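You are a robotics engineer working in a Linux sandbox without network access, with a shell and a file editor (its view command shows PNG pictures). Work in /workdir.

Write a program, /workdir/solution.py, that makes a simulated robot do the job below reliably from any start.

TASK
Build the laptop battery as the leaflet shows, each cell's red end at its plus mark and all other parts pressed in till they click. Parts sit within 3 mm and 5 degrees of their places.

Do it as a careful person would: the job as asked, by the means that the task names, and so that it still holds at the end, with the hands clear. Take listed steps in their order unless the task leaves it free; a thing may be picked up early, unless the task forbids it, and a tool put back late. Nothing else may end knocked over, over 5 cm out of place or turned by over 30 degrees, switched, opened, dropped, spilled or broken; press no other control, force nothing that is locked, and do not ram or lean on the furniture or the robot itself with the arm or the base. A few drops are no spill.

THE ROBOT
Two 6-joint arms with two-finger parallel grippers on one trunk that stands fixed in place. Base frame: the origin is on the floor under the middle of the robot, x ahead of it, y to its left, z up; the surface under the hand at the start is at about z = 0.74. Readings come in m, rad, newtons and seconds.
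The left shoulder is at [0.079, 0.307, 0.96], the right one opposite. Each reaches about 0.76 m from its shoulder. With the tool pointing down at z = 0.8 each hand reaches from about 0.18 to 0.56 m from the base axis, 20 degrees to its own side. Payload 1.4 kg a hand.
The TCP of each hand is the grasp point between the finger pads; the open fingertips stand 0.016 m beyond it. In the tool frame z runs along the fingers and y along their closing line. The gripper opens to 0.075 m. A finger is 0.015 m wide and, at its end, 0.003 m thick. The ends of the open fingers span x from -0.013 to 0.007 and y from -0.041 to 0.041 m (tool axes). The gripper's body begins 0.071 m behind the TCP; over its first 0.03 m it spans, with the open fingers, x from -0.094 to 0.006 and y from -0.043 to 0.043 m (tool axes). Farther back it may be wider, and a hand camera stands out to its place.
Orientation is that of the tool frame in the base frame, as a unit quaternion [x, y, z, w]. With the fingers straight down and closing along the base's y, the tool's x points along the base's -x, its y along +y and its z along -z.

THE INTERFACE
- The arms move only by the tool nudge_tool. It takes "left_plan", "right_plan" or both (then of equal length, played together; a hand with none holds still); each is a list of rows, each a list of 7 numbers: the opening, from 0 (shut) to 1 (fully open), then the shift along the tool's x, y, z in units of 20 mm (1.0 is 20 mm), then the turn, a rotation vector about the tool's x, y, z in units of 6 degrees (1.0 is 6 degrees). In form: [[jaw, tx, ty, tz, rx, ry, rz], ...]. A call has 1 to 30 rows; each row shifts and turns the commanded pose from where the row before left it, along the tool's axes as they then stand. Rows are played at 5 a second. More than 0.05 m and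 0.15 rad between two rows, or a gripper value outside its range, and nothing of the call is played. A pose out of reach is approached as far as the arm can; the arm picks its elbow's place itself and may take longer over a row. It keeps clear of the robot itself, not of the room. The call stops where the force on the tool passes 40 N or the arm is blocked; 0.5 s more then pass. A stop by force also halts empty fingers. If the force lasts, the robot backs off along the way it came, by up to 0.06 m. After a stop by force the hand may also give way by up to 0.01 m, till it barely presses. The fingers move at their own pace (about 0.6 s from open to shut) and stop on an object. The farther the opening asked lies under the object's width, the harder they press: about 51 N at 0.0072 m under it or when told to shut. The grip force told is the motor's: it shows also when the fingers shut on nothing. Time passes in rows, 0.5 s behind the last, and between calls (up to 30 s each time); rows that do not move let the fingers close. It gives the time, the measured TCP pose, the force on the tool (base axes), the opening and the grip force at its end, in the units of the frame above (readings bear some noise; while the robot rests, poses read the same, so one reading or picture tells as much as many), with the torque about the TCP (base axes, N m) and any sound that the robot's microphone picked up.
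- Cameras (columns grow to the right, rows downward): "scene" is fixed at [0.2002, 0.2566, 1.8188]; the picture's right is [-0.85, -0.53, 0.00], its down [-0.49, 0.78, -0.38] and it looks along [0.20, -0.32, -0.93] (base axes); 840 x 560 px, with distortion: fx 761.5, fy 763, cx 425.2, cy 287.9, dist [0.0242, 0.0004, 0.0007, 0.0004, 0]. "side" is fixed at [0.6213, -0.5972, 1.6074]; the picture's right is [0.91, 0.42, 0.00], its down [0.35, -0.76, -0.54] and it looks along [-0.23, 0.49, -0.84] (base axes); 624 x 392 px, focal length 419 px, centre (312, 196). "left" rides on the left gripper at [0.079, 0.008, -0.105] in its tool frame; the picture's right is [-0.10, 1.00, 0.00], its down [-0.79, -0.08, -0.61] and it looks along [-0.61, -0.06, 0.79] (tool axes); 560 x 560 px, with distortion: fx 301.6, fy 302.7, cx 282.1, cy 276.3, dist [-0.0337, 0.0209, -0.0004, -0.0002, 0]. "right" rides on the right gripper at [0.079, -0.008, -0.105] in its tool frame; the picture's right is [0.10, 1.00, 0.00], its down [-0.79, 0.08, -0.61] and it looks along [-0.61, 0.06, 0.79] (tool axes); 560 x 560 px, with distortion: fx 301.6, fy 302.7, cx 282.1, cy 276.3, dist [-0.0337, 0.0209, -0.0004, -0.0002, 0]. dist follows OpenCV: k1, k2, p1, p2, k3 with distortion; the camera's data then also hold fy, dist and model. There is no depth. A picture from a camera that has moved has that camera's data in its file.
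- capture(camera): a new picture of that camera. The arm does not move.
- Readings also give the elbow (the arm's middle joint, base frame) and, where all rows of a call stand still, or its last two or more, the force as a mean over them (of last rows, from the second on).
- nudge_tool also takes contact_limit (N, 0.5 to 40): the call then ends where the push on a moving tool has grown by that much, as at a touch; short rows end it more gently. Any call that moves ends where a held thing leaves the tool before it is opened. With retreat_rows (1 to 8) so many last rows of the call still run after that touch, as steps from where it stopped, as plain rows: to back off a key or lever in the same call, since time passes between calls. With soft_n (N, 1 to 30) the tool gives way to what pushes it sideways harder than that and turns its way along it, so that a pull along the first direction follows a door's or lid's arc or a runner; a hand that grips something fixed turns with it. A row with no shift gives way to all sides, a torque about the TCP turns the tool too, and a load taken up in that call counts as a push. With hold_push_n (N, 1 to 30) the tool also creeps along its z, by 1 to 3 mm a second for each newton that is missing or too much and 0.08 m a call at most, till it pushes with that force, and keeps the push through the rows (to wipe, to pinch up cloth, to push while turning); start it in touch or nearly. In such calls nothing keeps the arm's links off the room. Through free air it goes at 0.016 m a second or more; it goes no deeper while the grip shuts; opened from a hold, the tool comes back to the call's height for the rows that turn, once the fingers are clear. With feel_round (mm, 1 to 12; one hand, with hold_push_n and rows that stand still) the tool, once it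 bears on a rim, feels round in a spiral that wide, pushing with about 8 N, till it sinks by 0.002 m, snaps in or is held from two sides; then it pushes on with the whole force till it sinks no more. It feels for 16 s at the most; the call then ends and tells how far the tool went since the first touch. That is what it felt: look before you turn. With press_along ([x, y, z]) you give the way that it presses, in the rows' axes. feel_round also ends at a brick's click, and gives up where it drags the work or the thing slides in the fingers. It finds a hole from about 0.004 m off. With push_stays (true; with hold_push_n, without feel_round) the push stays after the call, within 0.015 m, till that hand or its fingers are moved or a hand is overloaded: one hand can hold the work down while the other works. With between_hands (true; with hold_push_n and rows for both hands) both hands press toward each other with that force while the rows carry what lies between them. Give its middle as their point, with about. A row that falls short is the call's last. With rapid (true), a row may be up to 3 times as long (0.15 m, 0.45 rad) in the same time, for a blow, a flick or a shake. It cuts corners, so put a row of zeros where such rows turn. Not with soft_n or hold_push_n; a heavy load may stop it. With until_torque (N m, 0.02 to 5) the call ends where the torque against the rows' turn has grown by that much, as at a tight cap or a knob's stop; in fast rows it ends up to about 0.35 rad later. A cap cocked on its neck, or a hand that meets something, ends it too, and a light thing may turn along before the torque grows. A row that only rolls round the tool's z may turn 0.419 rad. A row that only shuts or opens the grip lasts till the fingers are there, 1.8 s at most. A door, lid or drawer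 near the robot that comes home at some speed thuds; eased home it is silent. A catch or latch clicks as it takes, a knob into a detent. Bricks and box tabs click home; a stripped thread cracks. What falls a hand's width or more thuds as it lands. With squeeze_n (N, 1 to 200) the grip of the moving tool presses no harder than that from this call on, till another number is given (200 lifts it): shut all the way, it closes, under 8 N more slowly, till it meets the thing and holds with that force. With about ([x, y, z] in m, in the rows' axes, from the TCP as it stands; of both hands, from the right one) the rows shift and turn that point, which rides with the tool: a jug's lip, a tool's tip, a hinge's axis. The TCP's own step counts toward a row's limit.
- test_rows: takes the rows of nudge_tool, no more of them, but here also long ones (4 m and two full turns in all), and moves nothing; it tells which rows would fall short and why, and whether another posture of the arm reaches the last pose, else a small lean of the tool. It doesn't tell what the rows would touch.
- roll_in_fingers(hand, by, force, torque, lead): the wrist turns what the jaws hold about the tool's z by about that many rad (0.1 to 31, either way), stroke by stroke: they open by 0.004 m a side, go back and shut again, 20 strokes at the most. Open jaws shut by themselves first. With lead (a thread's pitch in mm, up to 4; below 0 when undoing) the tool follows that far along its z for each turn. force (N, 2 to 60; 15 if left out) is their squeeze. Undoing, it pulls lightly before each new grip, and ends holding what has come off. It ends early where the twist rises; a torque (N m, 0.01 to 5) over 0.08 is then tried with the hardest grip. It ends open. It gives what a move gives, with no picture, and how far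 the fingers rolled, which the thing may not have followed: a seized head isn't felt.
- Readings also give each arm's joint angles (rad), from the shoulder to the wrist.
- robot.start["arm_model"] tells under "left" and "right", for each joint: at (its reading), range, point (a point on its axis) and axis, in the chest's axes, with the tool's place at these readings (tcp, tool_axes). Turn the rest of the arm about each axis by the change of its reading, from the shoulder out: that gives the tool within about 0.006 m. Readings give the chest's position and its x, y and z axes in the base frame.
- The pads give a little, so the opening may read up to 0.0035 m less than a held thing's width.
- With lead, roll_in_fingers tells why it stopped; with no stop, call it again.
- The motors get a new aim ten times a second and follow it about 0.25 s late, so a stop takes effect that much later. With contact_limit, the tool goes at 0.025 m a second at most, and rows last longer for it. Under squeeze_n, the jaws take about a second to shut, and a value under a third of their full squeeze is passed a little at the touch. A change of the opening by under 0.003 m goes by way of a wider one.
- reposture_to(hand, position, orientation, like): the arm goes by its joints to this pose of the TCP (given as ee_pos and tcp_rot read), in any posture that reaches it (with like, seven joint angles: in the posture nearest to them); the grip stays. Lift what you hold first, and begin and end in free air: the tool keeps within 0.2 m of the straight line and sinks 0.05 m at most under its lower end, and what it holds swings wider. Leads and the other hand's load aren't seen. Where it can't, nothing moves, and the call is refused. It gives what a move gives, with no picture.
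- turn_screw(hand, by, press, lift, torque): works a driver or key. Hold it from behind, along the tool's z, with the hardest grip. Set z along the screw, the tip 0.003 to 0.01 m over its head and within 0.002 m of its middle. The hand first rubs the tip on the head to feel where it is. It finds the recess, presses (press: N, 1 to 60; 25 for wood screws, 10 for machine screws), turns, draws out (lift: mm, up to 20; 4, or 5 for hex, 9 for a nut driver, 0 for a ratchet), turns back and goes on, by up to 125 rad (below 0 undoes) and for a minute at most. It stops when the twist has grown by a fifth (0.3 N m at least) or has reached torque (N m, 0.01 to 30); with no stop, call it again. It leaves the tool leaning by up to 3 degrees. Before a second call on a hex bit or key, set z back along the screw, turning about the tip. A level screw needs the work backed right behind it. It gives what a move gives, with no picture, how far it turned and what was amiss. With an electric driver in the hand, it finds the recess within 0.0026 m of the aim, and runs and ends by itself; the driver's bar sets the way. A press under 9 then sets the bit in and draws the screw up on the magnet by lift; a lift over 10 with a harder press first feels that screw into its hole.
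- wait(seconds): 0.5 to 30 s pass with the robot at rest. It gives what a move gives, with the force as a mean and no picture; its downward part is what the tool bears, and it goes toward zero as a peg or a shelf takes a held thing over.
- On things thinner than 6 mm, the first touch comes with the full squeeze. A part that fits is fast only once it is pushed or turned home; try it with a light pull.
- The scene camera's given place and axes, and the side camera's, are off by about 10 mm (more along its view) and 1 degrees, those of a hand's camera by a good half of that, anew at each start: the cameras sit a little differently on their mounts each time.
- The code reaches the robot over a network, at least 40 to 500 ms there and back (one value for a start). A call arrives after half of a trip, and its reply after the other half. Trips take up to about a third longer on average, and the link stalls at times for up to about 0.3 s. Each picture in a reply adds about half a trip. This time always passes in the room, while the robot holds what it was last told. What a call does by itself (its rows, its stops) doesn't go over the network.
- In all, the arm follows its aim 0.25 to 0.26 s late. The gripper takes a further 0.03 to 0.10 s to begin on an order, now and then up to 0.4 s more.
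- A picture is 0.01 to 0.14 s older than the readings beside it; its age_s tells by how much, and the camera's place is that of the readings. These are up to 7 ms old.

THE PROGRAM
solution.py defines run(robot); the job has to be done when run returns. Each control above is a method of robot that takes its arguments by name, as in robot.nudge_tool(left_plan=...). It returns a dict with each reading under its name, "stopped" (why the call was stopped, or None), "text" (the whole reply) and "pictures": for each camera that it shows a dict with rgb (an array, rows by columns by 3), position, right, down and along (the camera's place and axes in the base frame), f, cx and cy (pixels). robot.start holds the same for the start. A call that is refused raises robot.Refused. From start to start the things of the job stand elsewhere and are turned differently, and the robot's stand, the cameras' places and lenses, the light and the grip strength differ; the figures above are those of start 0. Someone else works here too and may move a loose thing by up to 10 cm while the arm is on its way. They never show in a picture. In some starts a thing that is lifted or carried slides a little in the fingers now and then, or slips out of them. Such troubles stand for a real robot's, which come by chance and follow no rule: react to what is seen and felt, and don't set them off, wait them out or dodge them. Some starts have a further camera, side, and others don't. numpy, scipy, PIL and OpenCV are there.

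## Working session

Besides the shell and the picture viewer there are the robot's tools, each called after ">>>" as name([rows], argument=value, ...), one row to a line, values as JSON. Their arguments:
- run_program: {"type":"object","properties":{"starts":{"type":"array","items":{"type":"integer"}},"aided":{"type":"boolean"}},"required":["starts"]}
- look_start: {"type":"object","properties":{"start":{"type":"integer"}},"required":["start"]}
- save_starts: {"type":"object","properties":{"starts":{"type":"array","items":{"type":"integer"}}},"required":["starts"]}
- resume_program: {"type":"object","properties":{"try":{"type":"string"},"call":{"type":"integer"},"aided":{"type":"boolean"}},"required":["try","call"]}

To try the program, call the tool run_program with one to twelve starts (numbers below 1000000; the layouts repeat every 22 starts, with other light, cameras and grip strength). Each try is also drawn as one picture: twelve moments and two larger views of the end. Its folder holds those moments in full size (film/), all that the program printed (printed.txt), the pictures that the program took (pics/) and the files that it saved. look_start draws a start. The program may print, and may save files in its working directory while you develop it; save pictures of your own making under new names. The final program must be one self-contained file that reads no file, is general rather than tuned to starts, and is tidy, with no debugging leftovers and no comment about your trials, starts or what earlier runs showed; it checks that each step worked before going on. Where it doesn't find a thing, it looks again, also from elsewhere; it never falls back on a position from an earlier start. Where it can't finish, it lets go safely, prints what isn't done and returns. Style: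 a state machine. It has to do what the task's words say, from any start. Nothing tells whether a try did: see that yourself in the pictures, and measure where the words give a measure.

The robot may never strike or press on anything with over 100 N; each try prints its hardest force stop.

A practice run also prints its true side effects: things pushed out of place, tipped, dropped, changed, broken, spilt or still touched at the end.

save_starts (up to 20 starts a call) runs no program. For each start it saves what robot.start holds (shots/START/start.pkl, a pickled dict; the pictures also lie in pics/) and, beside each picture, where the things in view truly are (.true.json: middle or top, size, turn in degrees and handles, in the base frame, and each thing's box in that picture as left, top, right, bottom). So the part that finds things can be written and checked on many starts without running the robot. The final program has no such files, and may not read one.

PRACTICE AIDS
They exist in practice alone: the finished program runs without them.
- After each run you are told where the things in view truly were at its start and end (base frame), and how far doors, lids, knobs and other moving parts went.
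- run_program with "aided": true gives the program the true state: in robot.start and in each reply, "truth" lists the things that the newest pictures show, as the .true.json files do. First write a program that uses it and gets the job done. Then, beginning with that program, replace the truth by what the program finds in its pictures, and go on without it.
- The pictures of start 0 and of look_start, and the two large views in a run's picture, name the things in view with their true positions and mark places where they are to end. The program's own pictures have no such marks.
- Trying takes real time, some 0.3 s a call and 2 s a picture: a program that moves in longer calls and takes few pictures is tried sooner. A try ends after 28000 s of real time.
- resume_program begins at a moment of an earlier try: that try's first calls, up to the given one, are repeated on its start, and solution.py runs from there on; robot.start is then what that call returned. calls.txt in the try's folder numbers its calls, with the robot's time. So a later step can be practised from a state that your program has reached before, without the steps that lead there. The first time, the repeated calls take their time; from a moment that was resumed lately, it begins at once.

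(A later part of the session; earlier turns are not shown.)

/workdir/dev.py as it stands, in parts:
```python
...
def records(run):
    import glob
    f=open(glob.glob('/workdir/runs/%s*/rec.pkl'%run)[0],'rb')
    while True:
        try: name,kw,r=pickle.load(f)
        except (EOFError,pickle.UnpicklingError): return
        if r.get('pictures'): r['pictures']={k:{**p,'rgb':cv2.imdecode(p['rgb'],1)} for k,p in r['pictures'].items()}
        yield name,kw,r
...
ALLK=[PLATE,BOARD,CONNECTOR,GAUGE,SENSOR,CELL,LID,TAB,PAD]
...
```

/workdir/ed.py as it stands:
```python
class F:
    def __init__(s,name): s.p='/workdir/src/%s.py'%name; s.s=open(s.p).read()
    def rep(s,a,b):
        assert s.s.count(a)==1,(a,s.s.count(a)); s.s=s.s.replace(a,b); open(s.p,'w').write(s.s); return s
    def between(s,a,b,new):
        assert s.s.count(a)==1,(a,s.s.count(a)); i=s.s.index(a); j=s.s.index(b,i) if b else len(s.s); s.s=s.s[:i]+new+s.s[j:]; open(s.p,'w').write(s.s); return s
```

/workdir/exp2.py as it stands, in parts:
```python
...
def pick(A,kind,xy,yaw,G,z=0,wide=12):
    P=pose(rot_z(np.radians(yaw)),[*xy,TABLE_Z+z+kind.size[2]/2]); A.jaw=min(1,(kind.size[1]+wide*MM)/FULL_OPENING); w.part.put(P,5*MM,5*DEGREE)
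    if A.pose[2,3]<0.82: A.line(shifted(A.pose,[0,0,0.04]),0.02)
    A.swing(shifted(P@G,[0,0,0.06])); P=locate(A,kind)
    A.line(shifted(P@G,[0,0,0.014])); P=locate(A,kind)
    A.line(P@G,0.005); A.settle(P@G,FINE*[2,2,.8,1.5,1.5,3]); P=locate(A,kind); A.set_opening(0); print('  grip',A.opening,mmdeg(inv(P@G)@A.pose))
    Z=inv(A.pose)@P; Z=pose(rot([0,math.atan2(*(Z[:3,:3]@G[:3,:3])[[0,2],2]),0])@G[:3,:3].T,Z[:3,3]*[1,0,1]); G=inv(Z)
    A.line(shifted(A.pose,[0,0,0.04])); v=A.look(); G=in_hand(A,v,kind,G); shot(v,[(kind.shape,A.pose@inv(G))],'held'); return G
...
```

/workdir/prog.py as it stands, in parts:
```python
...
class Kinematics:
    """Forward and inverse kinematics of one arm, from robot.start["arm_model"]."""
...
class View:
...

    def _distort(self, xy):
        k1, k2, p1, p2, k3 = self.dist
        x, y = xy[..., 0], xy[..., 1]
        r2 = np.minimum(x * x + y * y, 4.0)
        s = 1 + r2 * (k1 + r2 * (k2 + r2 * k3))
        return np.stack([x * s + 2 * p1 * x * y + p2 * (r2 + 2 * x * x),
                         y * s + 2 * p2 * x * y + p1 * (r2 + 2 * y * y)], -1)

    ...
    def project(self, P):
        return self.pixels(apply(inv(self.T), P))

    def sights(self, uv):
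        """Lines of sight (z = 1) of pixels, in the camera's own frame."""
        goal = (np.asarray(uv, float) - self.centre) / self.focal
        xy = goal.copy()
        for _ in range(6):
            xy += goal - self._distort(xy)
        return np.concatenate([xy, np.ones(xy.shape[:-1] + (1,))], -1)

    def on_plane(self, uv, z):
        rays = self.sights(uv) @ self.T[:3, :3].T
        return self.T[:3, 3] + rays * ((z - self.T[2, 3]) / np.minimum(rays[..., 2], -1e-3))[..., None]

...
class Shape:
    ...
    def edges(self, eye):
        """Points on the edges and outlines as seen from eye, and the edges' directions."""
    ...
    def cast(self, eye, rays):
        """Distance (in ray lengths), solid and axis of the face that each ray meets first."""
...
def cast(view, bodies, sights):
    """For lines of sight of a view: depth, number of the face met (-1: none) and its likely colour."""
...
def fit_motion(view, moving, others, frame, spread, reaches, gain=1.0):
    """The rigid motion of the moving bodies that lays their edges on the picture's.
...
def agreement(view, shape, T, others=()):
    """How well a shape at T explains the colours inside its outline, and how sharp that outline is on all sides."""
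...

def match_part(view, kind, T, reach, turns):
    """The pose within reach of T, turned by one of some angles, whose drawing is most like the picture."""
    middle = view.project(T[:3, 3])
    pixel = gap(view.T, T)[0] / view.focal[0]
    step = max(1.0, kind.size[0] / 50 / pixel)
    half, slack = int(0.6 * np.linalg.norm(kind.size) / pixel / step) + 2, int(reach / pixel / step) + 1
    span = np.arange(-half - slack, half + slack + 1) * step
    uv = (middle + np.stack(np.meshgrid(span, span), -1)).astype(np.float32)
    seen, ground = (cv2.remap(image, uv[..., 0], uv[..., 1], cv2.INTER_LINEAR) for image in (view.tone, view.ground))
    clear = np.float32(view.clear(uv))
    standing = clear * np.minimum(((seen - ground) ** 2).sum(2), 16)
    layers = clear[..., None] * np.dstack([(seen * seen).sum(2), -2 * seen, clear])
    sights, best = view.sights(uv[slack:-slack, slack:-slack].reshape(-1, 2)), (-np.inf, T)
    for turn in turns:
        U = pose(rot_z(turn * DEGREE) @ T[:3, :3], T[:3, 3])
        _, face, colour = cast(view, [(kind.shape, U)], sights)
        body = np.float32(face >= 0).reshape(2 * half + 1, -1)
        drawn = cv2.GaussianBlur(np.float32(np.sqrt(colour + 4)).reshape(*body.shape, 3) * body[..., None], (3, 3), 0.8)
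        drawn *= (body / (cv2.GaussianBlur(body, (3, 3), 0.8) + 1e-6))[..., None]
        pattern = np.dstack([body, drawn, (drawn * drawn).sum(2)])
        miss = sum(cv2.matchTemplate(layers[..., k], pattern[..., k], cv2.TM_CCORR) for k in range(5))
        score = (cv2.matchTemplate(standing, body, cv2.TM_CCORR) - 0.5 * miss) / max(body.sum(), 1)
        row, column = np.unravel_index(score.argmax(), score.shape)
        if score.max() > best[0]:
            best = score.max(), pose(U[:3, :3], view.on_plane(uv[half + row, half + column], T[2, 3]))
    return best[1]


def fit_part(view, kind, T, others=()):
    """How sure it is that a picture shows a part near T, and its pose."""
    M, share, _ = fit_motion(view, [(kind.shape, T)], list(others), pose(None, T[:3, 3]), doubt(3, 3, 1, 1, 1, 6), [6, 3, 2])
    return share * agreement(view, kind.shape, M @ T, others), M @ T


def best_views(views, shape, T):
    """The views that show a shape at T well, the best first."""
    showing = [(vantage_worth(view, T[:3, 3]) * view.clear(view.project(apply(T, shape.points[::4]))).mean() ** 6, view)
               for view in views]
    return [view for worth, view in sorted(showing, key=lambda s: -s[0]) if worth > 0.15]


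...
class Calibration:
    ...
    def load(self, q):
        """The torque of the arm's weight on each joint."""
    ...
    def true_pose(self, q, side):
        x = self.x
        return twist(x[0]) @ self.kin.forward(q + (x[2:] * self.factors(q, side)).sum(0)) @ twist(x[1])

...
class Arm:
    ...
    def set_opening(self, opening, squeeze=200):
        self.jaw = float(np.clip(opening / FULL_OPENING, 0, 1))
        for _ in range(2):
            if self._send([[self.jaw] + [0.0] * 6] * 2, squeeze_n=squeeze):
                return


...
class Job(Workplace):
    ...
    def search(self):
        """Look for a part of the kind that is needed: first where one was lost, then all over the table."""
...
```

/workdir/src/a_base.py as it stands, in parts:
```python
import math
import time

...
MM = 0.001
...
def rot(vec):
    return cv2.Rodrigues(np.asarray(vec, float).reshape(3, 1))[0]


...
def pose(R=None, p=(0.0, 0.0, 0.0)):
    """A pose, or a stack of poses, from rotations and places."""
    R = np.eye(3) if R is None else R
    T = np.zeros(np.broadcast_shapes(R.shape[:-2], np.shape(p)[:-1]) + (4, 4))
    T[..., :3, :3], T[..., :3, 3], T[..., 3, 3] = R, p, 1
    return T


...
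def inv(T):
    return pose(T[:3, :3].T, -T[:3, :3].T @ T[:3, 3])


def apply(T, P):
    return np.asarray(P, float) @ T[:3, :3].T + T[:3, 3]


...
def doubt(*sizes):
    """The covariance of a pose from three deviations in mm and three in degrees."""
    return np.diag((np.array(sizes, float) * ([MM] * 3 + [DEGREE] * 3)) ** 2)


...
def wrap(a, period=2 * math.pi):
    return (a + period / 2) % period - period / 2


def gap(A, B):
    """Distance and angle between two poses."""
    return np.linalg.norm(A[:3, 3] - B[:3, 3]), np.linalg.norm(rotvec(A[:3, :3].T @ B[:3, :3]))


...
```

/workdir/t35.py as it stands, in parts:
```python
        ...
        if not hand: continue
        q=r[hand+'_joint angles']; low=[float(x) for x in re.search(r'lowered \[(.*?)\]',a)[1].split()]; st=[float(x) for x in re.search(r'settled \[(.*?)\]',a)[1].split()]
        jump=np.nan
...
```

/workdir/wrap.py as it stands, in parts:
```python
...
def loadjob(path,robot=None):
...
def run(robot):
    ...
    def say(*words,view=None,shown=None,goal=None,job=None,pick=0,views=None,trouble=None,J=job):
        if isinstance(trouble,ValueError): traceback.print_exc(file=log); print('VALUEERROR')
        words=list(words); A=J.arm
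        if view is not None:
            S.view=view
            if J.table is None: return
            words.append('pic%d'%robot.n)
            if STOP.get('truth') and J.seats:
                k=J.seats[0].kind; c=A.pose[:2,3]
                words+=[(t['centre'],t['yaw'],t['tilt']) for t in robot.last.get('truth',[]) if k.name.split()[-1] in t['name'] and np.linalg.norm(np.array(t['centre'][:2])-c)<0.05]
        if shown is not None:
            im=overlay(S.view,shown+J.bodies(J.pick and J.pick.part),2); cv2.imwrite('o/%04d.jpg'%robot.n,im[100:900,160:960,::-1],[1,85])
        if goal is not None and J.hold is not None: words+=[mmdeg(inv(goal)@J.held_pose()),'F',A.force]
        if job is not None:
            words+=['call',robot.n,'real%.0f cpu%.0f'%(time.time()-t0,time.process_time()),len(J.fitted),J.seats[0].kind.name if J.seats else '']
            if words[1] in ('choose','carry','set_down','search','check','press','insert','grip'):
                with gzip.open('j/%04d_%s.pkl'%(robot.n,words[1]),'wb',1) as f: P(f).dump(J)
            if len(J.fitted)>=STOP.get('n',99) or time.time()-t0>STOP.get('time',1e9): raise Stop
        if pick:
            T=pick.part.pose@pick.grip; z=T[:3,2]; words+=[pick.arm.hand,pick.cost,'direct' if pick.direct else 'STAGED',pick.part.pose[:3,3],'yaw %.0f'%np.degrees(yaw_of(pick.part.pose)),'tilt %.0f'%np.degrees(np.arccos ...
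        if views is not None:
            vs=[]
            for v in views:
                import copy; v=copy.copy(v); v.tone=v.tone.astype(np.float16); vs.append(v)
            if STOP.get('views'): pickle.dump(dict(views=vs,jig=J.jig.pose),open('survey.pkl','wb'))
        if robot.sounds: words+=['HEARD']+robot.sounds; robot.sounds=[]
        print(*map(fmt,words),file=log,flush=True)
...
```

```bash
cd /workdir && export OMP_NUM_THREADS=1; cp -r src src_c10 && head -12 src/a_base.py && cat > e1.py <<'EOF'
from ed import F
# --- seeing
F('f_see').rep('''def match_part(view, kind, T, reach, turns):
    """The pose within reach of T, turned by one of some angles, whose drawing is most like the picture."""''',
'''def match_part(view, kind, T, reach, turns, others=()):
    """The pose within reach of T, turned by one of some angles, whose drawing explains most of what other bodies do not."""''').rep(
'''    clear = np.float32(view.clear(uv))
    standing =''','''    if others:
        _, face, colour = cast(view, others, view.sights(uv.reshape(-1, 2)))
        ground = cv2.GaussianBlur(np.float32(np.where(face[:, None] < 0, ground.reshape(-1, 3), np.sqrt(colour + 4))).reshape(seen.shape), (3, 3), 0.8)
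    clear = np.float32(view.clear(uv))
    standing =''')
s=F('f_see'); s.s+='''

def fit_in_space(views, kind, T, others):
    """How sure some pictures make it that a part is near T, at whatever height and tilt, and its pose."""
    known = np.linalg.inv(doubt(4, 4, 4, 10, 10, 8))
    for reaches in ([6, 3], [3, 2]):
        for view in views:
            M, _, information = fit_motion(view, [(kind.shape, T)], others, pose(None, T[:3, 3]), np.linalg.inv(known), reaches)
            T, known = M @ T, known + 0.1 * information
    if kind.shape.round:
        T = T @ pose(rot((-math.atan2(T[2, 1], T[2, 2]), 0, 0)))
    shares = [fit_motion(view, [(kind.shape, T)], others, T, doubt(0.3, 0.3, 0.3, 0.3, 0.3, 0.3), [2])[1] for view in views]
    return np.mean([share * agreement(view, kind.shape, T, others) for share, view in zip(shares, views)]), T


def find_stray(kind, views, tray, bodies):
    """How sure the views make it that a part lies anyhow on the bodies of a tray, and its pose."""
    turns, rough, fits = np.arange(0, 360 if kind.directed else 180, 4 if kind is LID else 12), [], [(0.0, None)]
    for rest in kind.rests:
        for y in np.arange(-0.125, 0.13, 0.05):
            T = tray @ pose(rest, (0.005, y, 0.02))
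            for view in best_views(views, kind.shape, T)[:2]:
                rough.append((*fit_part(view, kind, match_part(view, kind, T, 0.035, turns, bodies)), view))
    for _, T, view in sorted(rough, key=lambda fit: -fit[0])[:6]:
        for height in np.arange(0.004, 0.033, 0.007):
            U = pose(T[:3, :3], view.on_plane(view.project(T[:3, 3]), tray[2, 3] + height))
            showing = [view] + [other for other in best_views(views, kind.shape, U) if other is not view]
            fits += [fit_in_space(showing, kind, U, bodies)] if len(showing) > 1 else []
    return max((fit for fit in fits if not any(shape is kind.shape and gap(fit[1], T)[0] < 6 * MM for shape, T in bodies if fit[0])),
               key=lambda fit: fit[0])
'''; open(s.p,'w').write(s.s)
F('b_cam').rep('''    def _distort(self, xy):''','''    def without(self, bodies):
        """A copy of the view in which these posed shapes are hidden."""
        view, hidden = copy.copy(self), np.uint8(self.hidden)
        for shape, T in bodies:
            outline = apply(T, shape.edges(apply(inv(T), self.T[:3, 3]))[0])
            if (apply(inv(self.T), outline)[:, 2] > 0.05).all():
                cv2.fillConvexPoly(hidden, cv2.convexHull(np.int32(self.project(outline))), 1)
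        view.hidden, view.plain = hidden > 0, None
        return view

    def _distort(self, xy):''')
F('a_base').rep('import math\n','import copy\nimport math\n')
F('f_table').rep('/ 0.7)','/ 0.6)')
EOF
python e1.py; python - <<'EOF'
exec(open('/workdir/wrap.py').read())
J=loadjob(sorted(glob.glob('runs/040_start20/j/0552*'))[0]); print(J.arm.kin.straight, J.arm.kin.low)
for run,a,b in (('040_start20',552,562),('040_start17',470,512),('035_start13',766,775),('040_start14',323,330)):
    for n,(name,kw,r) in enumerate(records(run)):
        if a<=n<=b and name=='capture': print(run,n,kw,[(t['name'][:8],t['centre'],t['yaw'],t['tilt']) for t in r.get('truth',[]) if 'cell' in t['name'] or 'conn' in t['name']] if n<a+6 else '')
EOF
```

```text
import math
import time

import cv2
import numpy as np
from scipy.optimize import least_squares
from scipy.spatial.transform import Rotation

MM = 0.001
DEGREE = math.pi / 180
UP = np.array([0.0, 0.0, 1.0])

0.24017742164547928 [-2.5831 -1.5359  0.4302 -1.5359  0.0349 -2.0595]
040_start20 554 {'camera': 'left'} [('green ce', [0.235, 0.293, 0.749], -15.0, 0), ('green ce', [0.415, 0.122, 0.758], -90.0, 34), ('green ce', [0.329, 0.332, 0.749], 179.0, 0), ('green ce', [0.415, -0.022, 0.758], -90.0, 5), ('green ce', [0.394, -0.022, 0.758], -90.0, 6), ('green ce', [0.51, 0.275, 0.753], -90.0, 0), ('white co', [0.431, 0.043, 0.758], -90.0, 0)]
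040_start20 556 {'camera': 'left'} [('green ce', [0.235, 0.293, 0.749], -15.0, 0), ('green ce', [0.415, 0.122, 0.758], -90.0, 34), ('green ce', [0.329, 0.332, 0.749], 179.0, 0), ('green ce', [0.415, -0.022, 0.758], -90.0, 5), ('green ce', [0.394, -0.022, 0.758], -90.0, 6), ('green ce', [0.51, 0.275, 0.753], -90.0, 0), ('white co', [0.431, 0.043, 0.758], -90.0, 0)]
040_start20 558 {'camera': 'left'} 
040_start20 560 {'camera': 'left'} 
040_start20 562 {'camera': 'left'} 
040_start17 473 {'camera': 'left'} [('green ce', [0.242, 0.227, 0.749], -80.0, 0), ('green ce', [0.415, -0.071, 0.758], -90.0, 97), ('green ce', [0.408, 0.223, 0.753], -90.0, 79), ('green ce', [0.426, 0.225, 0.753], -90.0, 7), ('green ce', [0.393, -0.071, 0.758], -90.0, 6), ('green ce', [0.549, 0.169, 0.749], 21.0, 157), ('white co', [0.431, -0.006, 0.758], -90.0, 0)]
040_start17 475 {'camera': 'left'} [('green ce', [0.242, 0.227, 0.749], -80.0, 0), ('green ce', [0.415, -0.071, 0.758], -90.0, 97), ('green ce', [0.408, 0.223, 0.753], -90.0, 79), ('green ce', [0.426, 0.225, 0.753], -90.0, 7), ('green ce', [0.393, -0.071, 0.758], -90.0, 6), ('green ce', [0.549, 0.169, 0.749], 21.0, 157), ('white co', [0.431, -0.006, 0.758], -90.0, 0)]
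040_start17 477 {'camera': 'left'} 
040_start17 479 {'camera': 'left'} 
040_start17 481 {'camera': 'left'} 
040_start17 483 {'camera': 'left'} 
040_start17 485 {'camera': 'left'} 
040_start17 487 {'camera': 'left'} 
040_start17 489 {'camera': 'left'} 
040_start17 491 {'camera': 'left'} 
040_start17 494 {'camera': 'right'} 
040_start17 496 {'camera': 'right'} 
040_start17 498 {'camera': 'right'} 
040_start17 500 {'camera': 'right'} 
040_start17 502 {'camera': 'right'} 
040_start17 504 {'camera': 'right'} 
040_start17 506 {'camera': 'right'} 
040_start17 508 {'camera': 'right'} 
040_start17 511 {'camera': 'left'} 
035_start13 768 {'camera': 'left'} [('green ce', [0.494, 0.05, 0.758], -90.0, 95), ('green ce', [0.516, -0.023, 0.758], -90.0, 11), ('green ce', [0.516, 0.049, 0.758], -90.0, 11), ('green ce', [0.495, -0.016, 0.767], -93.0, 21), ('green ce', [0.14, -0.046, 0.009], -61.0, 50), ('green ce', [0.515, 0.121, 0.758], -90.0, 11), ('white co', [0.531, 0.043, 0.758], 89.0, 0)]
035_start13 770 {'camera': 'left'} [('green ce', [0.494, 0.05, 0.758], -90.0, 95), ('green ce', [0.516, -0.023, 0.758], -90.0, 11), ('green ce', [0.516, 0.049, 0.758], -90.0, 11), ('green ce', [0.495, -0.016, 0.767], -93.0, 21), ('green ce', [0.14, -0.046, 0.009], -61.0, 50), ('green ce', [0.515, 0.121, 0.758], -90.0, 11), ('white co', [0.531, 0.043, 0.758], 89.0, 0)]
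035_start13 772 {'camera': 'left'} 
035_start13 774 {'camera': 'left'} 
040_start14 323 {'camera': 'right'} [('green ce', [0.23, 0.293, 0.749], 117.0, 0), ('green ce', [0.322, 0.133, 0.749], 145.0, 0), ('green ce', [0.365, 0.295, 0.754], 144.0, 7), ('green ce', [0.426, 0.275, 0.753], -90.0, 0), ('green ce', [0.492, 0.229, 0.752], -69.0, 58), ('green ce', [0.541, 0.345, 0.749], 63.0, 21), ('white co', [0.414, 0.044, 0.757], 90.0, 127)]
040_start14 326 {'camera': 'left'} [('green ce', [0.23, 0.293, 0.749], 117.0, 0), ('green ce', [0.322, 0.133, 0.749], 145.0, 0), ('green ce', [0.365, 0.295, 0.754], 144.0, 7), ('green ce', [0.426, 0.275, 0.753], -90.0, 0), ('green ce', [0.492, 0.229, 0.752], -69.0, 58), ('green ce', [0.541, 0.345, 0.749], 63.0, 21), ('white co', [0.414, 0.044, 0.757], 90.0, 127)]
040_start14 328 {'camera': 'left'} [('green ce', [0.23, 0.293, 0.749], 117.0, 0), ('green ce', [0.322, 0.133, 0.749], 145.0, 0), ('green ce', [0.365, 0.295, 0.754], 144.0, 7), ('green ce', [0.426, 0.275, 0.753], -90.0, 0), ('green ce', [0.492, 0.229, 0.752], -69.0, 58), ('green ce', [0.541, 0.345, 0.749], 63.0, 21), ('white co', [0.414, 0.044, 0.757], 90.0, 127)]
040_start14 330 {'camera': 'left'} 
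```

```bash
cd /workdir && export OMP_NUM_THREADS=1; cat t32.py | head -30; python ev.py 033 035 040 | grep -o "0[0-9][0-9]_start[0-9]*\|[0-9]*:[a-z]*@[0-9]*[^|]* h-\?[0-9][^|]*" | cut -c1-140 | grep -B1 "@" | grep -v "^--"; tail -12 runs/040_start17/printed.txt
```

```text
"t32.py runs: held part estimate vs truth in tool axes (true - believed)"
exec(open('wrap.py').read())
import collections
out=collections.defaultdict(list)
for pre in sys.argv[1:]:
  for d in sorted(glob.glob('runs/%s*/'%pre)):
    f=open(d+'rec.pkl','rb'); R=[]
    while True:
        try: R.append(pickle.load(f)[2].get('truth'))
        except Exception: break
    for f in sorted(glob.glob(d+'j/*_insert.pkl')):
        n=int(f.split('/')[-1][:4]); job=loadjob(f); kind=job.seats[0].kind
        if not R[n] or not job.fitted or kind in(LID,PAD): continue
        held=[t for t in R[n] if kind.name.split()[-1] in t['name'] and t['centre'][2]>0.772]
        refs=[]
        P=inv(job.tray.pose)@job.held_pose()
        if not held: continue
        c=np.array(held[0]['centre'])
        for s in job.fitted:
            if s.kind is CELL: continue
            for t in R[n]:
                e=c-t['centre']-(P[:3,3]-s.pose[:3,3])
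                if s.kind.name.split()[-1] in t['name'] and np.linalg.norm(e)<0.008: refs.append(e)
        if not refs: continue
        e=np.mean(refs,0)*1e3; T=inv(job.tray.pose)@job.arm.pose; x=unit(T[:2,0]); y=unit(T[:2,1])
        out[kind.name].append([e[:2]@x,e[:2]@y*SIDES[job.arm.hand],e[2],e[0],e[1],np.degrees(np.arcsin(T[2,0]))])
for k,v in out.items():
    v=np.array(v); print('%-17s n%3d'%(k,len(v)),'toolx, tooly*side, z, trayx, trayy, pitch mean',v.mean(0).round(2),'sd',v.std(0).round(2))
v=np.array(out['cell']); s=np.sign(v[:,0]*v[:,4]+1e-9)
A=np.c_[np.ones(len(v)),s,s*v[:,5]/30,s*(v[:,2]-1)]; c=np.linalg.lstsq(A,v[:,4],rcond=None)[0]; print(c,(v[:,4]-A@c).std())
033_start0
5:block@236 h-1.8/0.6 SET_D@250 r4 ins r3 
13:cell@563 stg50 h2.2/0.5 SET_D@572 POP 
16:tab@725 stg52 SET_D@740 h-1.9/0.5 r3 ins r4 
17:pad@790 h2.0/0.6 SET_D@803
033_start1
9:cell@374 h3.3/0.4 SET_D@385 Jolt('stopped in row 6 (right hand): the held thing lef RECOV@406 SEARC@406 
14:lid@548 cost58 h-2.0/0.9 p 
16:tab@616 h2.5/0.7 SET_D@627 
17:pad@666 h-3.0/0.8 SET_D@680 
18:pad@712 h0.2/0.2 r8
033_start2
3:plate@182 h1.8/0.6 SET_D@193 
9:cell@384 h0.2/0.2 SET_D@397 
10:cell@427 h2.7/0.4 SET_D@437 
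13:cell@555 cost70 Jolt('stopped in row 2 (left hand): the held thing left RECOV@569 stg78 SET_D@584 h0.7/0.2 
18:pad@739 h2.2/0.5 SET_D@749 h0.4/0.2 r7
033_start4
5:block@248 r3 ins h-0.2/0.3 SET_D@275 ins 
6:gauge@312 h2.2/0.8 SET_D@324 
9:cell@410 h-5.1/0.7 SET_D@423 POP 
11:cell@491 h-0.3/0.3 SET_D@501 h-0.2/0.3 
14:lid@585 MEND@585 a a cost52 stg69 moved h0.7/0.2 SET_D@619 h0.7/0.2 p 
17:pad@726 h-0.2/0.1 r10
033_start5
8:cell@407 h-1.7/0.8 SET_D@417 
9:cell@448 h-1.8/0.6 SET_D@463 
14:lid@622 cost56 h-5.2/0.8 POP p TAKE_@657 SET_D@670 MEND@678 a a h-1.8/0.9 ins p 
033_start6
2:plate@138 h2.5/0.8 SET_D@149 
3:plate@190 h6.2/0.8 SET_D@201 EMPTY SEARC@221 EMPTY SEARC@235 stg74 astray30 astray30 Jolt('the arm does not get to its goal') RECOV@250 st
035_start10
2:plate@152 h2.3/1.0 SET_D@163 
6:gauge@308 h2.2/1.0 SET_D@321 h1.7/1.0 SET_D@343 
11:cell@549 MEND@549 a t a t h-1.7/0.3 SET_D@580 
12:cell@616 Jolt('stopped in row 6 (left hand): the held thing left RECOV@630 SEARC@630 h-1.8/0.7 SET_D@649 Jolt('stopped in row 6 (left han
035_start12
3:plate@188 h4.2/0.6 SET_D@201 
16:tab@590 stg36 h1.8/0.8 SET_D@604
035_start13
3:plate@179 stg138 Jolt('the fingers do not get round the part') RECOV@190 stg161 Jolt('the fingers do not get round the part') RECOV@201 st
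8:cell@493 h-1.9/0.6 SET_D@504 POP 
9:cell@541 MEND@541 a t a t moved h-1.7/0.5 SET_D@572 t POP TAKE_@618 ins t 
13:cell@751 cost61 h-1.8/0.6 SET_D@764 Jolt('stopped in row 3 (left hand): the held thing left RECOV@766 SEARC@766 MEND@806 a t a t a t a t 
035_start14
3:plate@212 cost49 h4.4/1.0 SET_D@225 astray29 astray29 Jolt('the arm does not get to its goal') RECOV@233 SET_D@234 astray28 astray28 Jolt(
035_start8
8:cell@422 h2.0/0.9 SET_D@434 Jolt('stopped in row 6 (right hand): the held thing lef RECOV@455 SEARC@455 POP t 
9:cell@490 MEND@490 a t astray24 astray23 Jolt('the arm does not get to its goal') RECOV@506 h1.8/0.4 SET_D@521 
040_start14
5:block@291 r3 TAKE_@323 moved EMPTY SEARC@339 EMPTY SEARC@384 SEARC@422 stg95 astray29 astray29 Jolt('the arm does not get to its goal') RE
040_start15
2:plate@154 h4.5/1.0 SET_D@169 
9:cell@451 h-1.3/0.3 h0.1/0.2 POP 
13:cell@560 h-0.3/0.3 h-0.0/0.3 h-0.0/0.3 
040_start16
7:senso@364 h1.9/0.8 SET_D@377 h1.7/0.8 SET_D@398 h1.9/0.7 SET_D@420 r 
10:cell@511 h-2.5/0.7 SET_D@522 
11:cell@556 stg32 h-1.7/0.3 SET_D@569 
12:cell@605 stg47 Jolt('the fingers do not get round the part') RECOV@614 cost54 Jolt('the fingers do not get round the part') RECOV@624 stg
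13:cell@674 MEND@674 a t a t stg47 h2.8/0.9 SET_D@709 POP 
14:lid@744 MEND@744 a a cost44 h3.0/0.9 p 
18:pad@927 stg43 SET_D@940 h-5.9/0.5 SET_D@960 h2.3/0.7 SET_D@981 h1.9/0.5 SET_D@1001
040_start17
10:cell@459 Jolt('stopped in row 6 (left hand): the held thing left RECOV@470 SEARC@470 Jolt('the fingers do not get round the part') RECOV@
11:cell@573 Jolt('the fingers do not get round the part') RECOV@582 Jolt('the fingers do not get round the part') RECOV@594 h-0.1/0.3 
18:pad@910 SEARC@913 h-0.2/0.1 SET_D@926 h-0.5/0.2 h0.0/0.2
040_start18
13:cell@561 Jolt('stopped in row 2 (left hand): the held thing left RECOV@572 SEARC@578 stg56 h0.4/0.2 SET_D@596 
17:pad@756 h1.0/0.2 r 
18:pad@782 stg52 stg51 moved stg53 moved h1.2/0.2 SET_D@805 h-0.1/0.2
040_start19
3:plate@206 h4.3/0.2 SET_D@218 h0.0/0.2 
040_start20
2:plate@158 stg44 h2.1/1.0 SET_D@170 
7:senso@399 stg36 SET_D@412 h1.7/0.6 SET_D@433 r7 ins 
040_start21
12:cell@561 h-1.8/0.6 SET_D@573 h3.1/0.5 
The battery is built.
fitted 19 calls 968 real 1571
```

```bash
cd /workdir && export OMP_NUM_THREADS=1; cat > t36.py <<'EOF'
"t36.py runs: true slide of the part between closing and the first look, against what was seen"
exec(open('wrap.py').read())
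import re
rows=[]
for pre in sys.argv[1:]:
  for d in sorted(glob.glob('runs/%s*/'%pre)):
    f=open(d+'rec.pkl','rb'); R=[]
    while True:
        try: name,kw,r=pickle.load(f); r.pop('pictures',0); R.append((name,kw,r))
        except Exception: break
    L=open(d+'log.txt').read().split('STATE ')
    for a,b in zip(L,L[1:]):
        if not a.startswith('grip') or 'hold' not in a or not b.startswith(('carry','set_down')): continue
        n0,n=int(a.split()[2]),int(b.split()[2]); fs=glob.glob(d+'j/%04d_%s.pkl'%(n,b.split()[0]))
        if not fs: continue
        job=loadjob(fs[0]); kind=job.pick.part.kind; A=job.arm
        h=re.search(r'hold (\S+) \[(.*?)\]',a); x=float(h[2].split()[0]); g=[float(v) for v in re.search(r'gripped \S+ \[(.*?)\]',a)[1].split()]
        k=[i for i in range(n0,n) if R[i][1].get('squeeze_n')==200][-1]; c=[i for i in range(n0,k) if R[i][0]=='capture'][-1]
        q=np.array(R[k][2][A.hand+'_joint angles'])[Kinematics.JOINTS]; T0=A.calibration.true_pose(q,-A.side*0); T1=A.calibration.true_pose(A.q,0*q)
        P=job.pick.part.pose[:3,3]
        def near(t,p): 
            t=[np.array(u['centre']) for u in t or [] if kind.name.split()[-1] in u['name']]
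            return min(t,key=lambda u:np.linalg.norm(u-p)) if t else None
        c1=near(R[n][2].get('truth'),P+UP*0.03)
        if c1 is None: continue
        c0=near(R[c][2].get('truth'),c1-UP*0.03)
        if c0 is None or np.linalg.norm(c1-c0-UP*0.03)>0.02: continue
        s=(inv(T1)@np.r_[P+c1-c0,1]-inv(T0)@np.r_[P,1])[:3]*1e3
        rows.append((ALLK.index(kind),x,s[0],s[2]))
        if abs(x)>1.55 or np.hypot(s[0],s[2])>2.2: print(d[5:-1],n,kind.name[-6:],'seen %.1f share %s'%(x,h[1]),'slide',s.round(1),'pitch %.0f'%np.degrees(np.arcsin(T1[2,0])))
a=np.array(rows); print(len(a),a.std(0),a.mean(0))
EOF
python t36.py 033 040
```

```text
033_start0 250  block seen -1.8 share 0.627 slide [-1.3 -2.2 -5. ] pitch -18
033_start0 550 cell seen 0.8 share 0.371 slide [-2.2  0.4  0.8] pitch -12
033_start0 572 cell seen 2.2 share 0.518 slide [ 1.4 -1.6  0.5] pitch -36
033_start0 669 lid seen -0.9 share 0.823 slide [ 2.8 -1.7  1. ] pitch 17
033_start1 385 cell seen 3.3 share 0.433 slide [-1.6 -0.4 -0.4] pitch -12
033_start1 561 lid seen -2.0 share 0.877 slide [-0.2  0.5  0.1] pitch -6
033_start2 193  plate seen 1.8 share 0.635 slide [-1.   2.1  1.1] pitch -18
033_start2 270  block seen -0.2 share 0.43 slide [ 1.8 -0.1  1.3] pitch 0
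033_start2 372 cell seen 0.0 share 0.593 slide [ 3.5 -0.7  0.6] pitch 0
033_start2 437 cell seen 2.7 share 0.434 slide [-0.6  0.3  0.9] pitch 12
033_start2 457 cell seen 0.6 share 0.631 slide [-2.3 -3.1  1.6] pitch 0
033_start2 544 cell seen 0.1 share 0.627 slide [-3.  -1.   1.1] pitch -0
033_start4 151  plate seen -0.2 share 1 slide [ 3.1 -0.4  1.3] pitch 0
033_start4 212  board seen 1.6 share 0.857 slide [-1.  -0.6  1.3] pitch -12
033_start4 324  gauge seen 2.2 share 0.767 slide [-1.8  0.2 -0.6] pitch 0
033_start4 371 sensor seen -1.2 share 0.936 slide [ 2.9 -0.5 -0.1] pitch -0
033_start4 423 cell seen -5.1 share 0.653 slide [-0.5  1.6  1.4] pitch -30
033_start4 440 cell seen -1.6 share 0.55 slide [-0.4  0.   1.8] pitch 0
033_start4 572 cell seen 0.3 share 0.673 slide [ 3.  -6.6  2.6] pitch 30
033_start4 619 lid seen 0.7 share 0.192 slide [-0.3  0.4  2.3] pitch 36
033_start5 417 cell seen -1.7 share 0.8 slide [-0.3  2.5  0.4] pitch -30
033_start5 481 cell seen -1.4 share 0.649 slide [-3.7  0.5  0.4] pitch 0
033_start5 574 cell seen -1.0 share 0.522 slide [-2.7  0.2  0.7] pitch -0
033_start5 634 lid seen -5.2 share 0.803 slide [4.3 5.9 5.4] pitch 31
033_start5 670 lid seen 0.4 share 0.887 slide [-2.   1.9  1. ] pitch -12
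033_start5 708 lid seen -1.8 share 0.867 slide [-1.9  2.3  1. ] pitch -12
033_start5 782 ng tab seen 0.4 share 0.854 slide [ 2.5 -0.4 -0.9] pitch -18
033_start6 149  plate seen 2.5 share 0.8 slide [-2.8  0.8  0.7] pitch -19
033_start6 201  plate seen 6.2 share 0.798 slide [0.2 0.2 0.1] pitch -31
040_start14 159  plate seen -0.9 share 1 slide [ 2.4 -1.9  2. ] pitch -0
040_start14 216  plate seen -0.2 share 0.775 slide [ 0.8  2.2 -2.8] pitch 31
040_start15 169  plate seen 4.5 share 1 slide [-3.2  4.2 -1. ] pitch -1
040_start15 249  board seen -0.3 share 0.391 slide [  7.  -12.    6.2] pitch 36
040_start16 377 sensor seen 1.9 share 0.833 slide [-0.9 -0.9 -1.4] pitch -25
040_start16 398 sensor seen 1.7 share 0.775 slide [-1.   0.4 -0.1] pitch 0
040_start16 420 sensor seen 1.9 share 0.65 slide [-1.   2.4 -0.3] pitch 0
040_start16 522 cell seen -2.5 share 0.704 slide [-1.   1.7  1. ] pitch -29
040_start16 569 cell seen -1.7 share 0.253 slide [ 0.3 -1.2  1. ] pitch -6
040_start16 593 cell seen -1.0 share 0.657 slide [-2.3  1.3  0.2] pitch 0
040_start16 638 cell seen -0.8 share 0.136 slide [0.1 0.4 2.2] pitch -30
040_start16 660 cell seen -0.6 share 0.661 slide [-2.7  0.5  0.6] pitch -0
040_start16 709 cell seen 2.8 share 0.889 slide [ 1.5  0.3 -0.8] pitch -35
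040_start16 778 lid seen 3.0 share 0.893 slide [-0.6 -0.6  0.6] pitch 30
040_start17 242  board seen -1.6 share 0.797 slide [0.5 4.4 0. ] pitch -0
040_start17 296  block seen 0.6 share 0.535 slide [2.3 1.5 0.2] pitch 0
040_start17 330  gauge seen -0.3 share 0.7 slide [2.3 1.8 0.1] pitch 0
040_start17 541 cell seen 2.2 share 0.431 slide [ 1.3 -0.6  1.6] pitch -30
040_start17 793 lid seen -0.2 share 0.903 slide [-1.4 -1.8  2.1] pitch -24
040_start18 416 cell seen 0.6 share 0.472 slide [-2.4 -0.5  1. ] pitch -0
040_start19 218  plate seen 4.3 share 0.2 slide [-0.1  1.9 -0.7] pitch -29
040_start19 239  plate seen 1.1 share 0.987 slide [-3.  -2.6  0.6] pitch 0
040_start19 642 cell seen 4.2 share 0.596 slide [-0.6  0.9  0.5] pitch 0
040_start19 835 lid seen -0.1 share 0.86 slide [-2.   0.2  1.1] pitch -5
040_start19 872 lid seen 0.1 share 0.835 slide [-3.1 -0.7  0.8] pitch 1
040_start19 965 ng tab seen 0.2 share 0.726 slide [ 2.8 -0.   1.3] pitch 6
040_start20 136  plate seen 1.1 share 1 slide [-2.7  2.7  1.2] pitch 0
040_start20 170  plate seen 2.1 share 0.958 slide [-1.4  0.5  0.6] pitch 24
040_start20 433 sensor seen 1.7 share 0.6 slide [-1.   0.9  0. ] pitch 0
040_start20 453 sensor seen 0.7 share 0.625 slide [-5.2  3.8 -0.1] pitch 0
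040_start21 573 cell seen -1.8 share 0.574 slide [ 0.3 -1.7  0.2] pitch -11
260 [2.3905 1.1635 1.3814 0.9184] [ 3.2423  0.2027 -0.0869  0.4613]
```

```bash
cd /workdir && export OMP_NUM_THREADS=1; cat > t37.py <<'EOF'
"t37.py runs: hold changes at later looks, with the true move of the part in the tool's frame"
exec(open('wrap.py').read())
import re
n_all=0
for pre in sys.argv[1:]:
  for d in sorted(glob.glob('runs/%s*/'%pre)):
    L=open(d+'log.txt').read().split('STATE ')
    for a in L:
        if not a.startswith(('carry','insert','set_down')): continue
        for h in re.finditer(r'pic(\d+)(.*)\n  hold (\S+) \[(.*?)\]',a):
            v=[float(u) for u in h[4].split()]; n_all+=1
            if abs(v[0])>1.3: print(d[5:-1],a.split('\n')[0][:14],a.split('\n')[0].split()[-1],h[1],h[3],v[:2],v[3:],h[2][:60])
print(n_all)
EOF
python t37.py 033 035 040
```

```text
033_start0 insert call 59 cell 597 0.769 [-1.5, -0.1] [-0.0, 0.0, -0.2]  ([0.465, -0.029, 0.758], -90.0, 11) ([0.442, -0.028, 0.779]
033_start0 set_down call  tab 744 0.464 [-1.9, -0.3] [-0.0, 0.0, -0.2] 
033_start5 carry call 459 cell 463 0.615 [-1.8, 0.1] [0.0, 0.0, 0.0]  ([0.494, -0.119, 0.793], -90.0, 14) ([0.516, -0.122, 0.758]
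035_start10 carry call 645 cell 649 0.724 [-1.8, -0.0] [-0.0, 0.0, -0.1]  ([0.364, 0.122, 0.795], -90.0, 78)
035_start12 carry call 391 cell 395 0.62 [-1.4, -0.2] [0.0, 0.0, 0.2]  ([0.416, -0.021, 0.793], -90.0, 11)
035_start13 set_down call  plate 231 0.613 [2.1, -0.5] [0.1, 0.0, -0.1]  ([0.42, 0.085, 0.781], 41.0, 3)
035_start13 insert call 26 plate 265 0.663 [-1.7, 0.1] [-0.0, -0.0, -0.2]  ([0.505, 0.157, 0.767], 91.0, 10)
040_start19 carry call 586 cell 590 0.61 [-1.5, 0.2] [0.0, 0.0, 0.1]  ([0.464, 0.031, 0.794], -90.0, 14)
040_start21 set_down call  cell 577 0.471 [3.1, 0.2] [-0.0, -0.0, 0.2]  ([0.323, 0.043, 0.776], -91.0, 16)
794
```

```bash
cd /workdir && export OMP_NUM_THREADS=1; sed -n 12,94p src/a_base.py; grep -n "time\.\|least_squares" src/*.py | head; grep -B12 -A3 "do not get round" runs/040_start17/log.txt | cut -c1-200 | grep -v "share" | head -70
```

```text
UP = np.array([0.0, 0.0, 1.0])


# ---------------------------------------------------------------- geometry

def unit(v):
    v = np.asarray(v, float)
    return v / np.linalg.norm(v, axis=-1, keepdims=True)


def rot(vec):
    return cv2.Rodrigues(np.asarray(vec, float).reshape(3, 1))[0]


def rotvec(R):
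    return Rotation.from_matrix(R).as_rotvec()


def rot_z(a):
    return rot([0.0, 0.0, a])


def pose(R=None, p=(0.0, 0.0, 0.0)):
    """A pose, or a stack of poses, from rotations and places."""
    R = np.eye(3) if R is None else R
    T = np.zeros(np.broadcast_shapes(R.shape[:-2], np.shape(p)[:-1]) + (4, 4))
    T[..., :3, :3], T[..., :3, 3], T[..., 3, 3] = R, p, 1
    return T


def pointing(yaw, pitch=0.0, lean=0.0):
    """The tool's orientation, from degrees: pitch swings its tip along the way of yaw, lean along its closing line."""
    angles = np.stack(np.broadcast_arrays(yaw, lean, np.negative(pitch)), -1)
    return Rotation.from_euler("ZXY", angles, degrees=True).as_matrix() * [-1, 1, -1]


def choices(*values):
    """All combinations of some values, as one array for each."""
    return [grid.ravel() for grid in np.meshgrid(*values, indexing="ij")]


def inv(T):
    return pose(T[:3, :3].T, -T[:3, :3].T @ T[:3, 3])


def apply(T, P):
    return np.asarray(P, float) @ T[:3, :3].T + T[:3, 3]


def placed(poses, points):
    return points @ poses[..., :3, :3].swapaxes(-1, -2) + poses[..., None, :3, 3]


def shifted(T, d):
    return pose(T[..., :3, :3], T[..., :3, 3] + np.asarray(d, float))


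def twist(x):
    return pose(rot(x[3:]), x[:3])


def untwist(T):
    return np.r_[T[:3, 3], rotvec(T[:3, :3])]


def doubt(*sizes):
    """The covariance of a pose from three deviations in mm and three in degrees."""
    return np.diag((np.array(sizes, float) * ([MM] * 3 + [DEGREE] * 3)) ** 2)


def carry(T):
    """The matrix that takes a small motion (shift, turn) from the frame T into the frame that T is given in."""
    R, out = T[:3, :3], np.zeros((6, 6))
    out[:3, :3] = out[3:, 3:] = R
    out[:3, 3:] = np.cross(T[:3, 3], R.T).T
    return out


def yaw_of(T):
    return math.atan2(T[1, 0], T[0, 0])


def wrap(a, period=2 * math.pi):
src/a_base.py:7:from scipy.optimize import least_squares
  found cell [0.007 0.267 -0.473 1.000] [0.005 0.286 -0.446 1.000]
  found cell
STATE choose call 508 real989 cpu207 10 cell
  pick left 3.62e-07 direct [0.417 0.234 0.753] yaw -89 tilt 0 toolyaw -89 open 30.0 w 18.0 along -0
STATE approach call 508 real992 cpu208 10 cell
  look 0.777 0.885 [-0.367 0.534 0.051] pic511 ([0.408, 0.223, 0.753], -90.0, 79) ([0.426, 0.225, 0.753], -90.0, 7)
  locate 0.774 [-0.5 -1.2 -2.6 0.0 0.8 -0.1]
STATE grip call 511 real998 cpu209 10 cell
  look 0.704 1 [-0.365 0.560 0.050] pic513 ([0.408, 0.223, 0.753], -90.0, 79) ([0.426, 0.225, 0.753], -90.0, 7)
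  locate 0.701 [0.9 -0.4 -1.8 -0.0 1.0 0.1]
  JOLT Jolt('the fingers do not get round the part')
STATE recover call 516 real1004 cpu209 10 cell
STATE choose call 517 real1005 cpu209 10 cell
  pick left 22.4 direct [0.415 0.235 0.753] yaw -89 tilt 18 toolyaw -89 open 30.0 w 18.0 along -0
STATE approach call 517 real1007 cpu211 10 cell
  look 0.682 0.928 [-0.358 0.572 0.053] pic521 ([0.408, 0.223, 0.753], -90.0, 79) ([0.426, 0.225, 0.753], -90.0, 8)
  locate 0.773 [2.7 0.4 -3.0 0.0 0.2 -0.1]
STATE grip call 521 real1012 cpu211 10 cell
  look 0.702 0.878 [-0.348 0.613 0.041] pic523 ([0.408, 0.223, 0.753], -90.0, 79) ([0.426, 0.225, 0.753], -90.0, 8)
  locate 0.719 [1.5 -0.5 -2.0 0.0 0.2 -0.0]
  JOLT Jolt('the fingers do not get round the part')
STATE recover call 528 real1018 cpu212 10 cell
STATE choose call 529 real1019 cpu212 10 cell
  pick right 20.5 direct [0.232 0.235 0.749] yaw -79 tilt 30 toolyaw -259 open 30.0 w 18.0 along 0
--
  inspect 0.356 [-1.4 0.3 1.2 0.0 0.3 -0.4]
STATE tick_off call 573 real1080 cpu222 10 cell
STATE choose call 573 real1080 cpu222 11 cell
  pick left 3.62e-07 direct [0.416 0.235 0.753] yaw -89 tilt 0 toolyaw -89 open 30.0 w 18.0 along 0
STATE approach call 573 real1081 cpu223 11 cell
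  look 0.854 0.98 [-0.203 0.635 0.049] pic576 ([0.408, 0.223, 0.753], -90.0, 79) ([0.426, 0.225, 0.753], -90.0, 11)
  locate 0.63 [1.4 -0.4 -3.0 -0.0 0.7 0.1]
STATE grip call 576 real1087 cpu223 11 cell
  look 0.639 1 [-0.252 0.672 0.053] pic578 ([0.408, 0.223, 0.753], -90.0, 79) ([0.426, 0.225, 0.753], -90.0, 11)
  locate 0.661 [0.8 -0.2 -2.0 0.0 1.0 -0.2]
  JOLT Jolt('the fingers do not get round the part')
STATE recover call 582 real1091 cpu224 11 cell
STATE choose call 583 real1092 cpu224 11 cell
  pick left 22.4 direct [0.415 0.235 0.753] yaw -89 tilt 18 toolyaw -89 open 30.0 w 18.0 along -0
STATE approach call 583 real1094 cpu225 11 cell
  look 0.721 0.922 [-0.217 0.658 0.094] pic587 ([0.408, 0.223, 0.753], -90.0, 79) ([0.426, 0.225, 0.753], -90.0, 11)
  locate 0.734 [2.7 0.0 -3.1 0.0 0.2 -0.4]
STATE grip call 587 real1098 cpu226 11 cell
  look 0.672 0.915 [-0.393 0.661 0.033] pic589 ([0.408, 0.223, 0.753], -90.0, 79) ([0.426, 0.225, 0.753], -90.0, 11)
  locate 0.755 [2.1 -0.2 -2.3 0.0 0.3 -0.1]
  JOLT Jolt('the fingers do not get round the part')
STATE recover call 594 real1103 cpu226 11 cell
STATE choose call 595 real1104 cpu227 11 cell
  pick left 25.4 direct [0.538 0.180 0.749] yaw 22 tilt 24 toolyaw 22 open 30.0 w 18.0 along 10
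--
  inspect 0.59 [-1.5 0.8 0.0 0.0 1.2 -0.2]
STATE tick_off call 621 real1135 cpu231 11 cell
STATE choose call 621 real1135 cpu231 12 cell
  pick left 3.62e-07 direct [0.416 0.235 0.753] yaw -89 tilt 0 toolyaw -89 open 30.0 w 18.0 along 0
STATE approach call 621 real1136 cpu231 12 cell
  look 0.811 0.95 [-0.229 0.379 0.087] pic623 ([0.408, 0.222, 0.753], -90.0, 79) ([0.426, 0.225, 0.753], -90.0, 11)
  locate 0.568 [1.3 -0.2 -3.1 -0.0 1.0 0.2]
STATE grip call 623 real1138 cpu232 12 cell
  look 0.68 1 [-0.274 0.464 0.080] pic625 ([0.408, 0.222, 0.753], -90.0, 79) ([0.426, 0.225, 0.753], -90.0, 11)
  locate 0.699 [1.1 -0.2 -2.0 0.0 0.7 -0.2]
  JOLT Jolt('the fingers do not get round the part')
STATE recover call 629 real1143 cpu232 12 cell
STATE choose call 630 real1144 cpu232 12 cell
  pick left 9.72 direct [0.416 0.235 0.753] yaw -89 tilt 0 toolyaw -269 open 30.0 w 18.0 along -0
STATE approach call 630 real1145 cpu233 12 cell
  look 0.954 1 [-0.268 0.502 0.070] pic635 ([0.408, 0.222, 0.753], -90.0, 79) ([0.426, 0.225, 0.753], -90.0, 11)
  locate 0.454 [-1.0 0.3 -2.0 -0.0 -2.0 -0.8]
STATE grip call 635 real1152 cpu233 12 cell
  look 0.964 1 [-0.304 0.525 0.063] pic637 ([0.408, 0.222, 0.753], -90.0, 79) ([0.426, 0.225, 0.753], -90.0, 11)
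  locate 0.41 [-0.6 -0.3 -1.8 -0.0 -2.0 -0.4]
```

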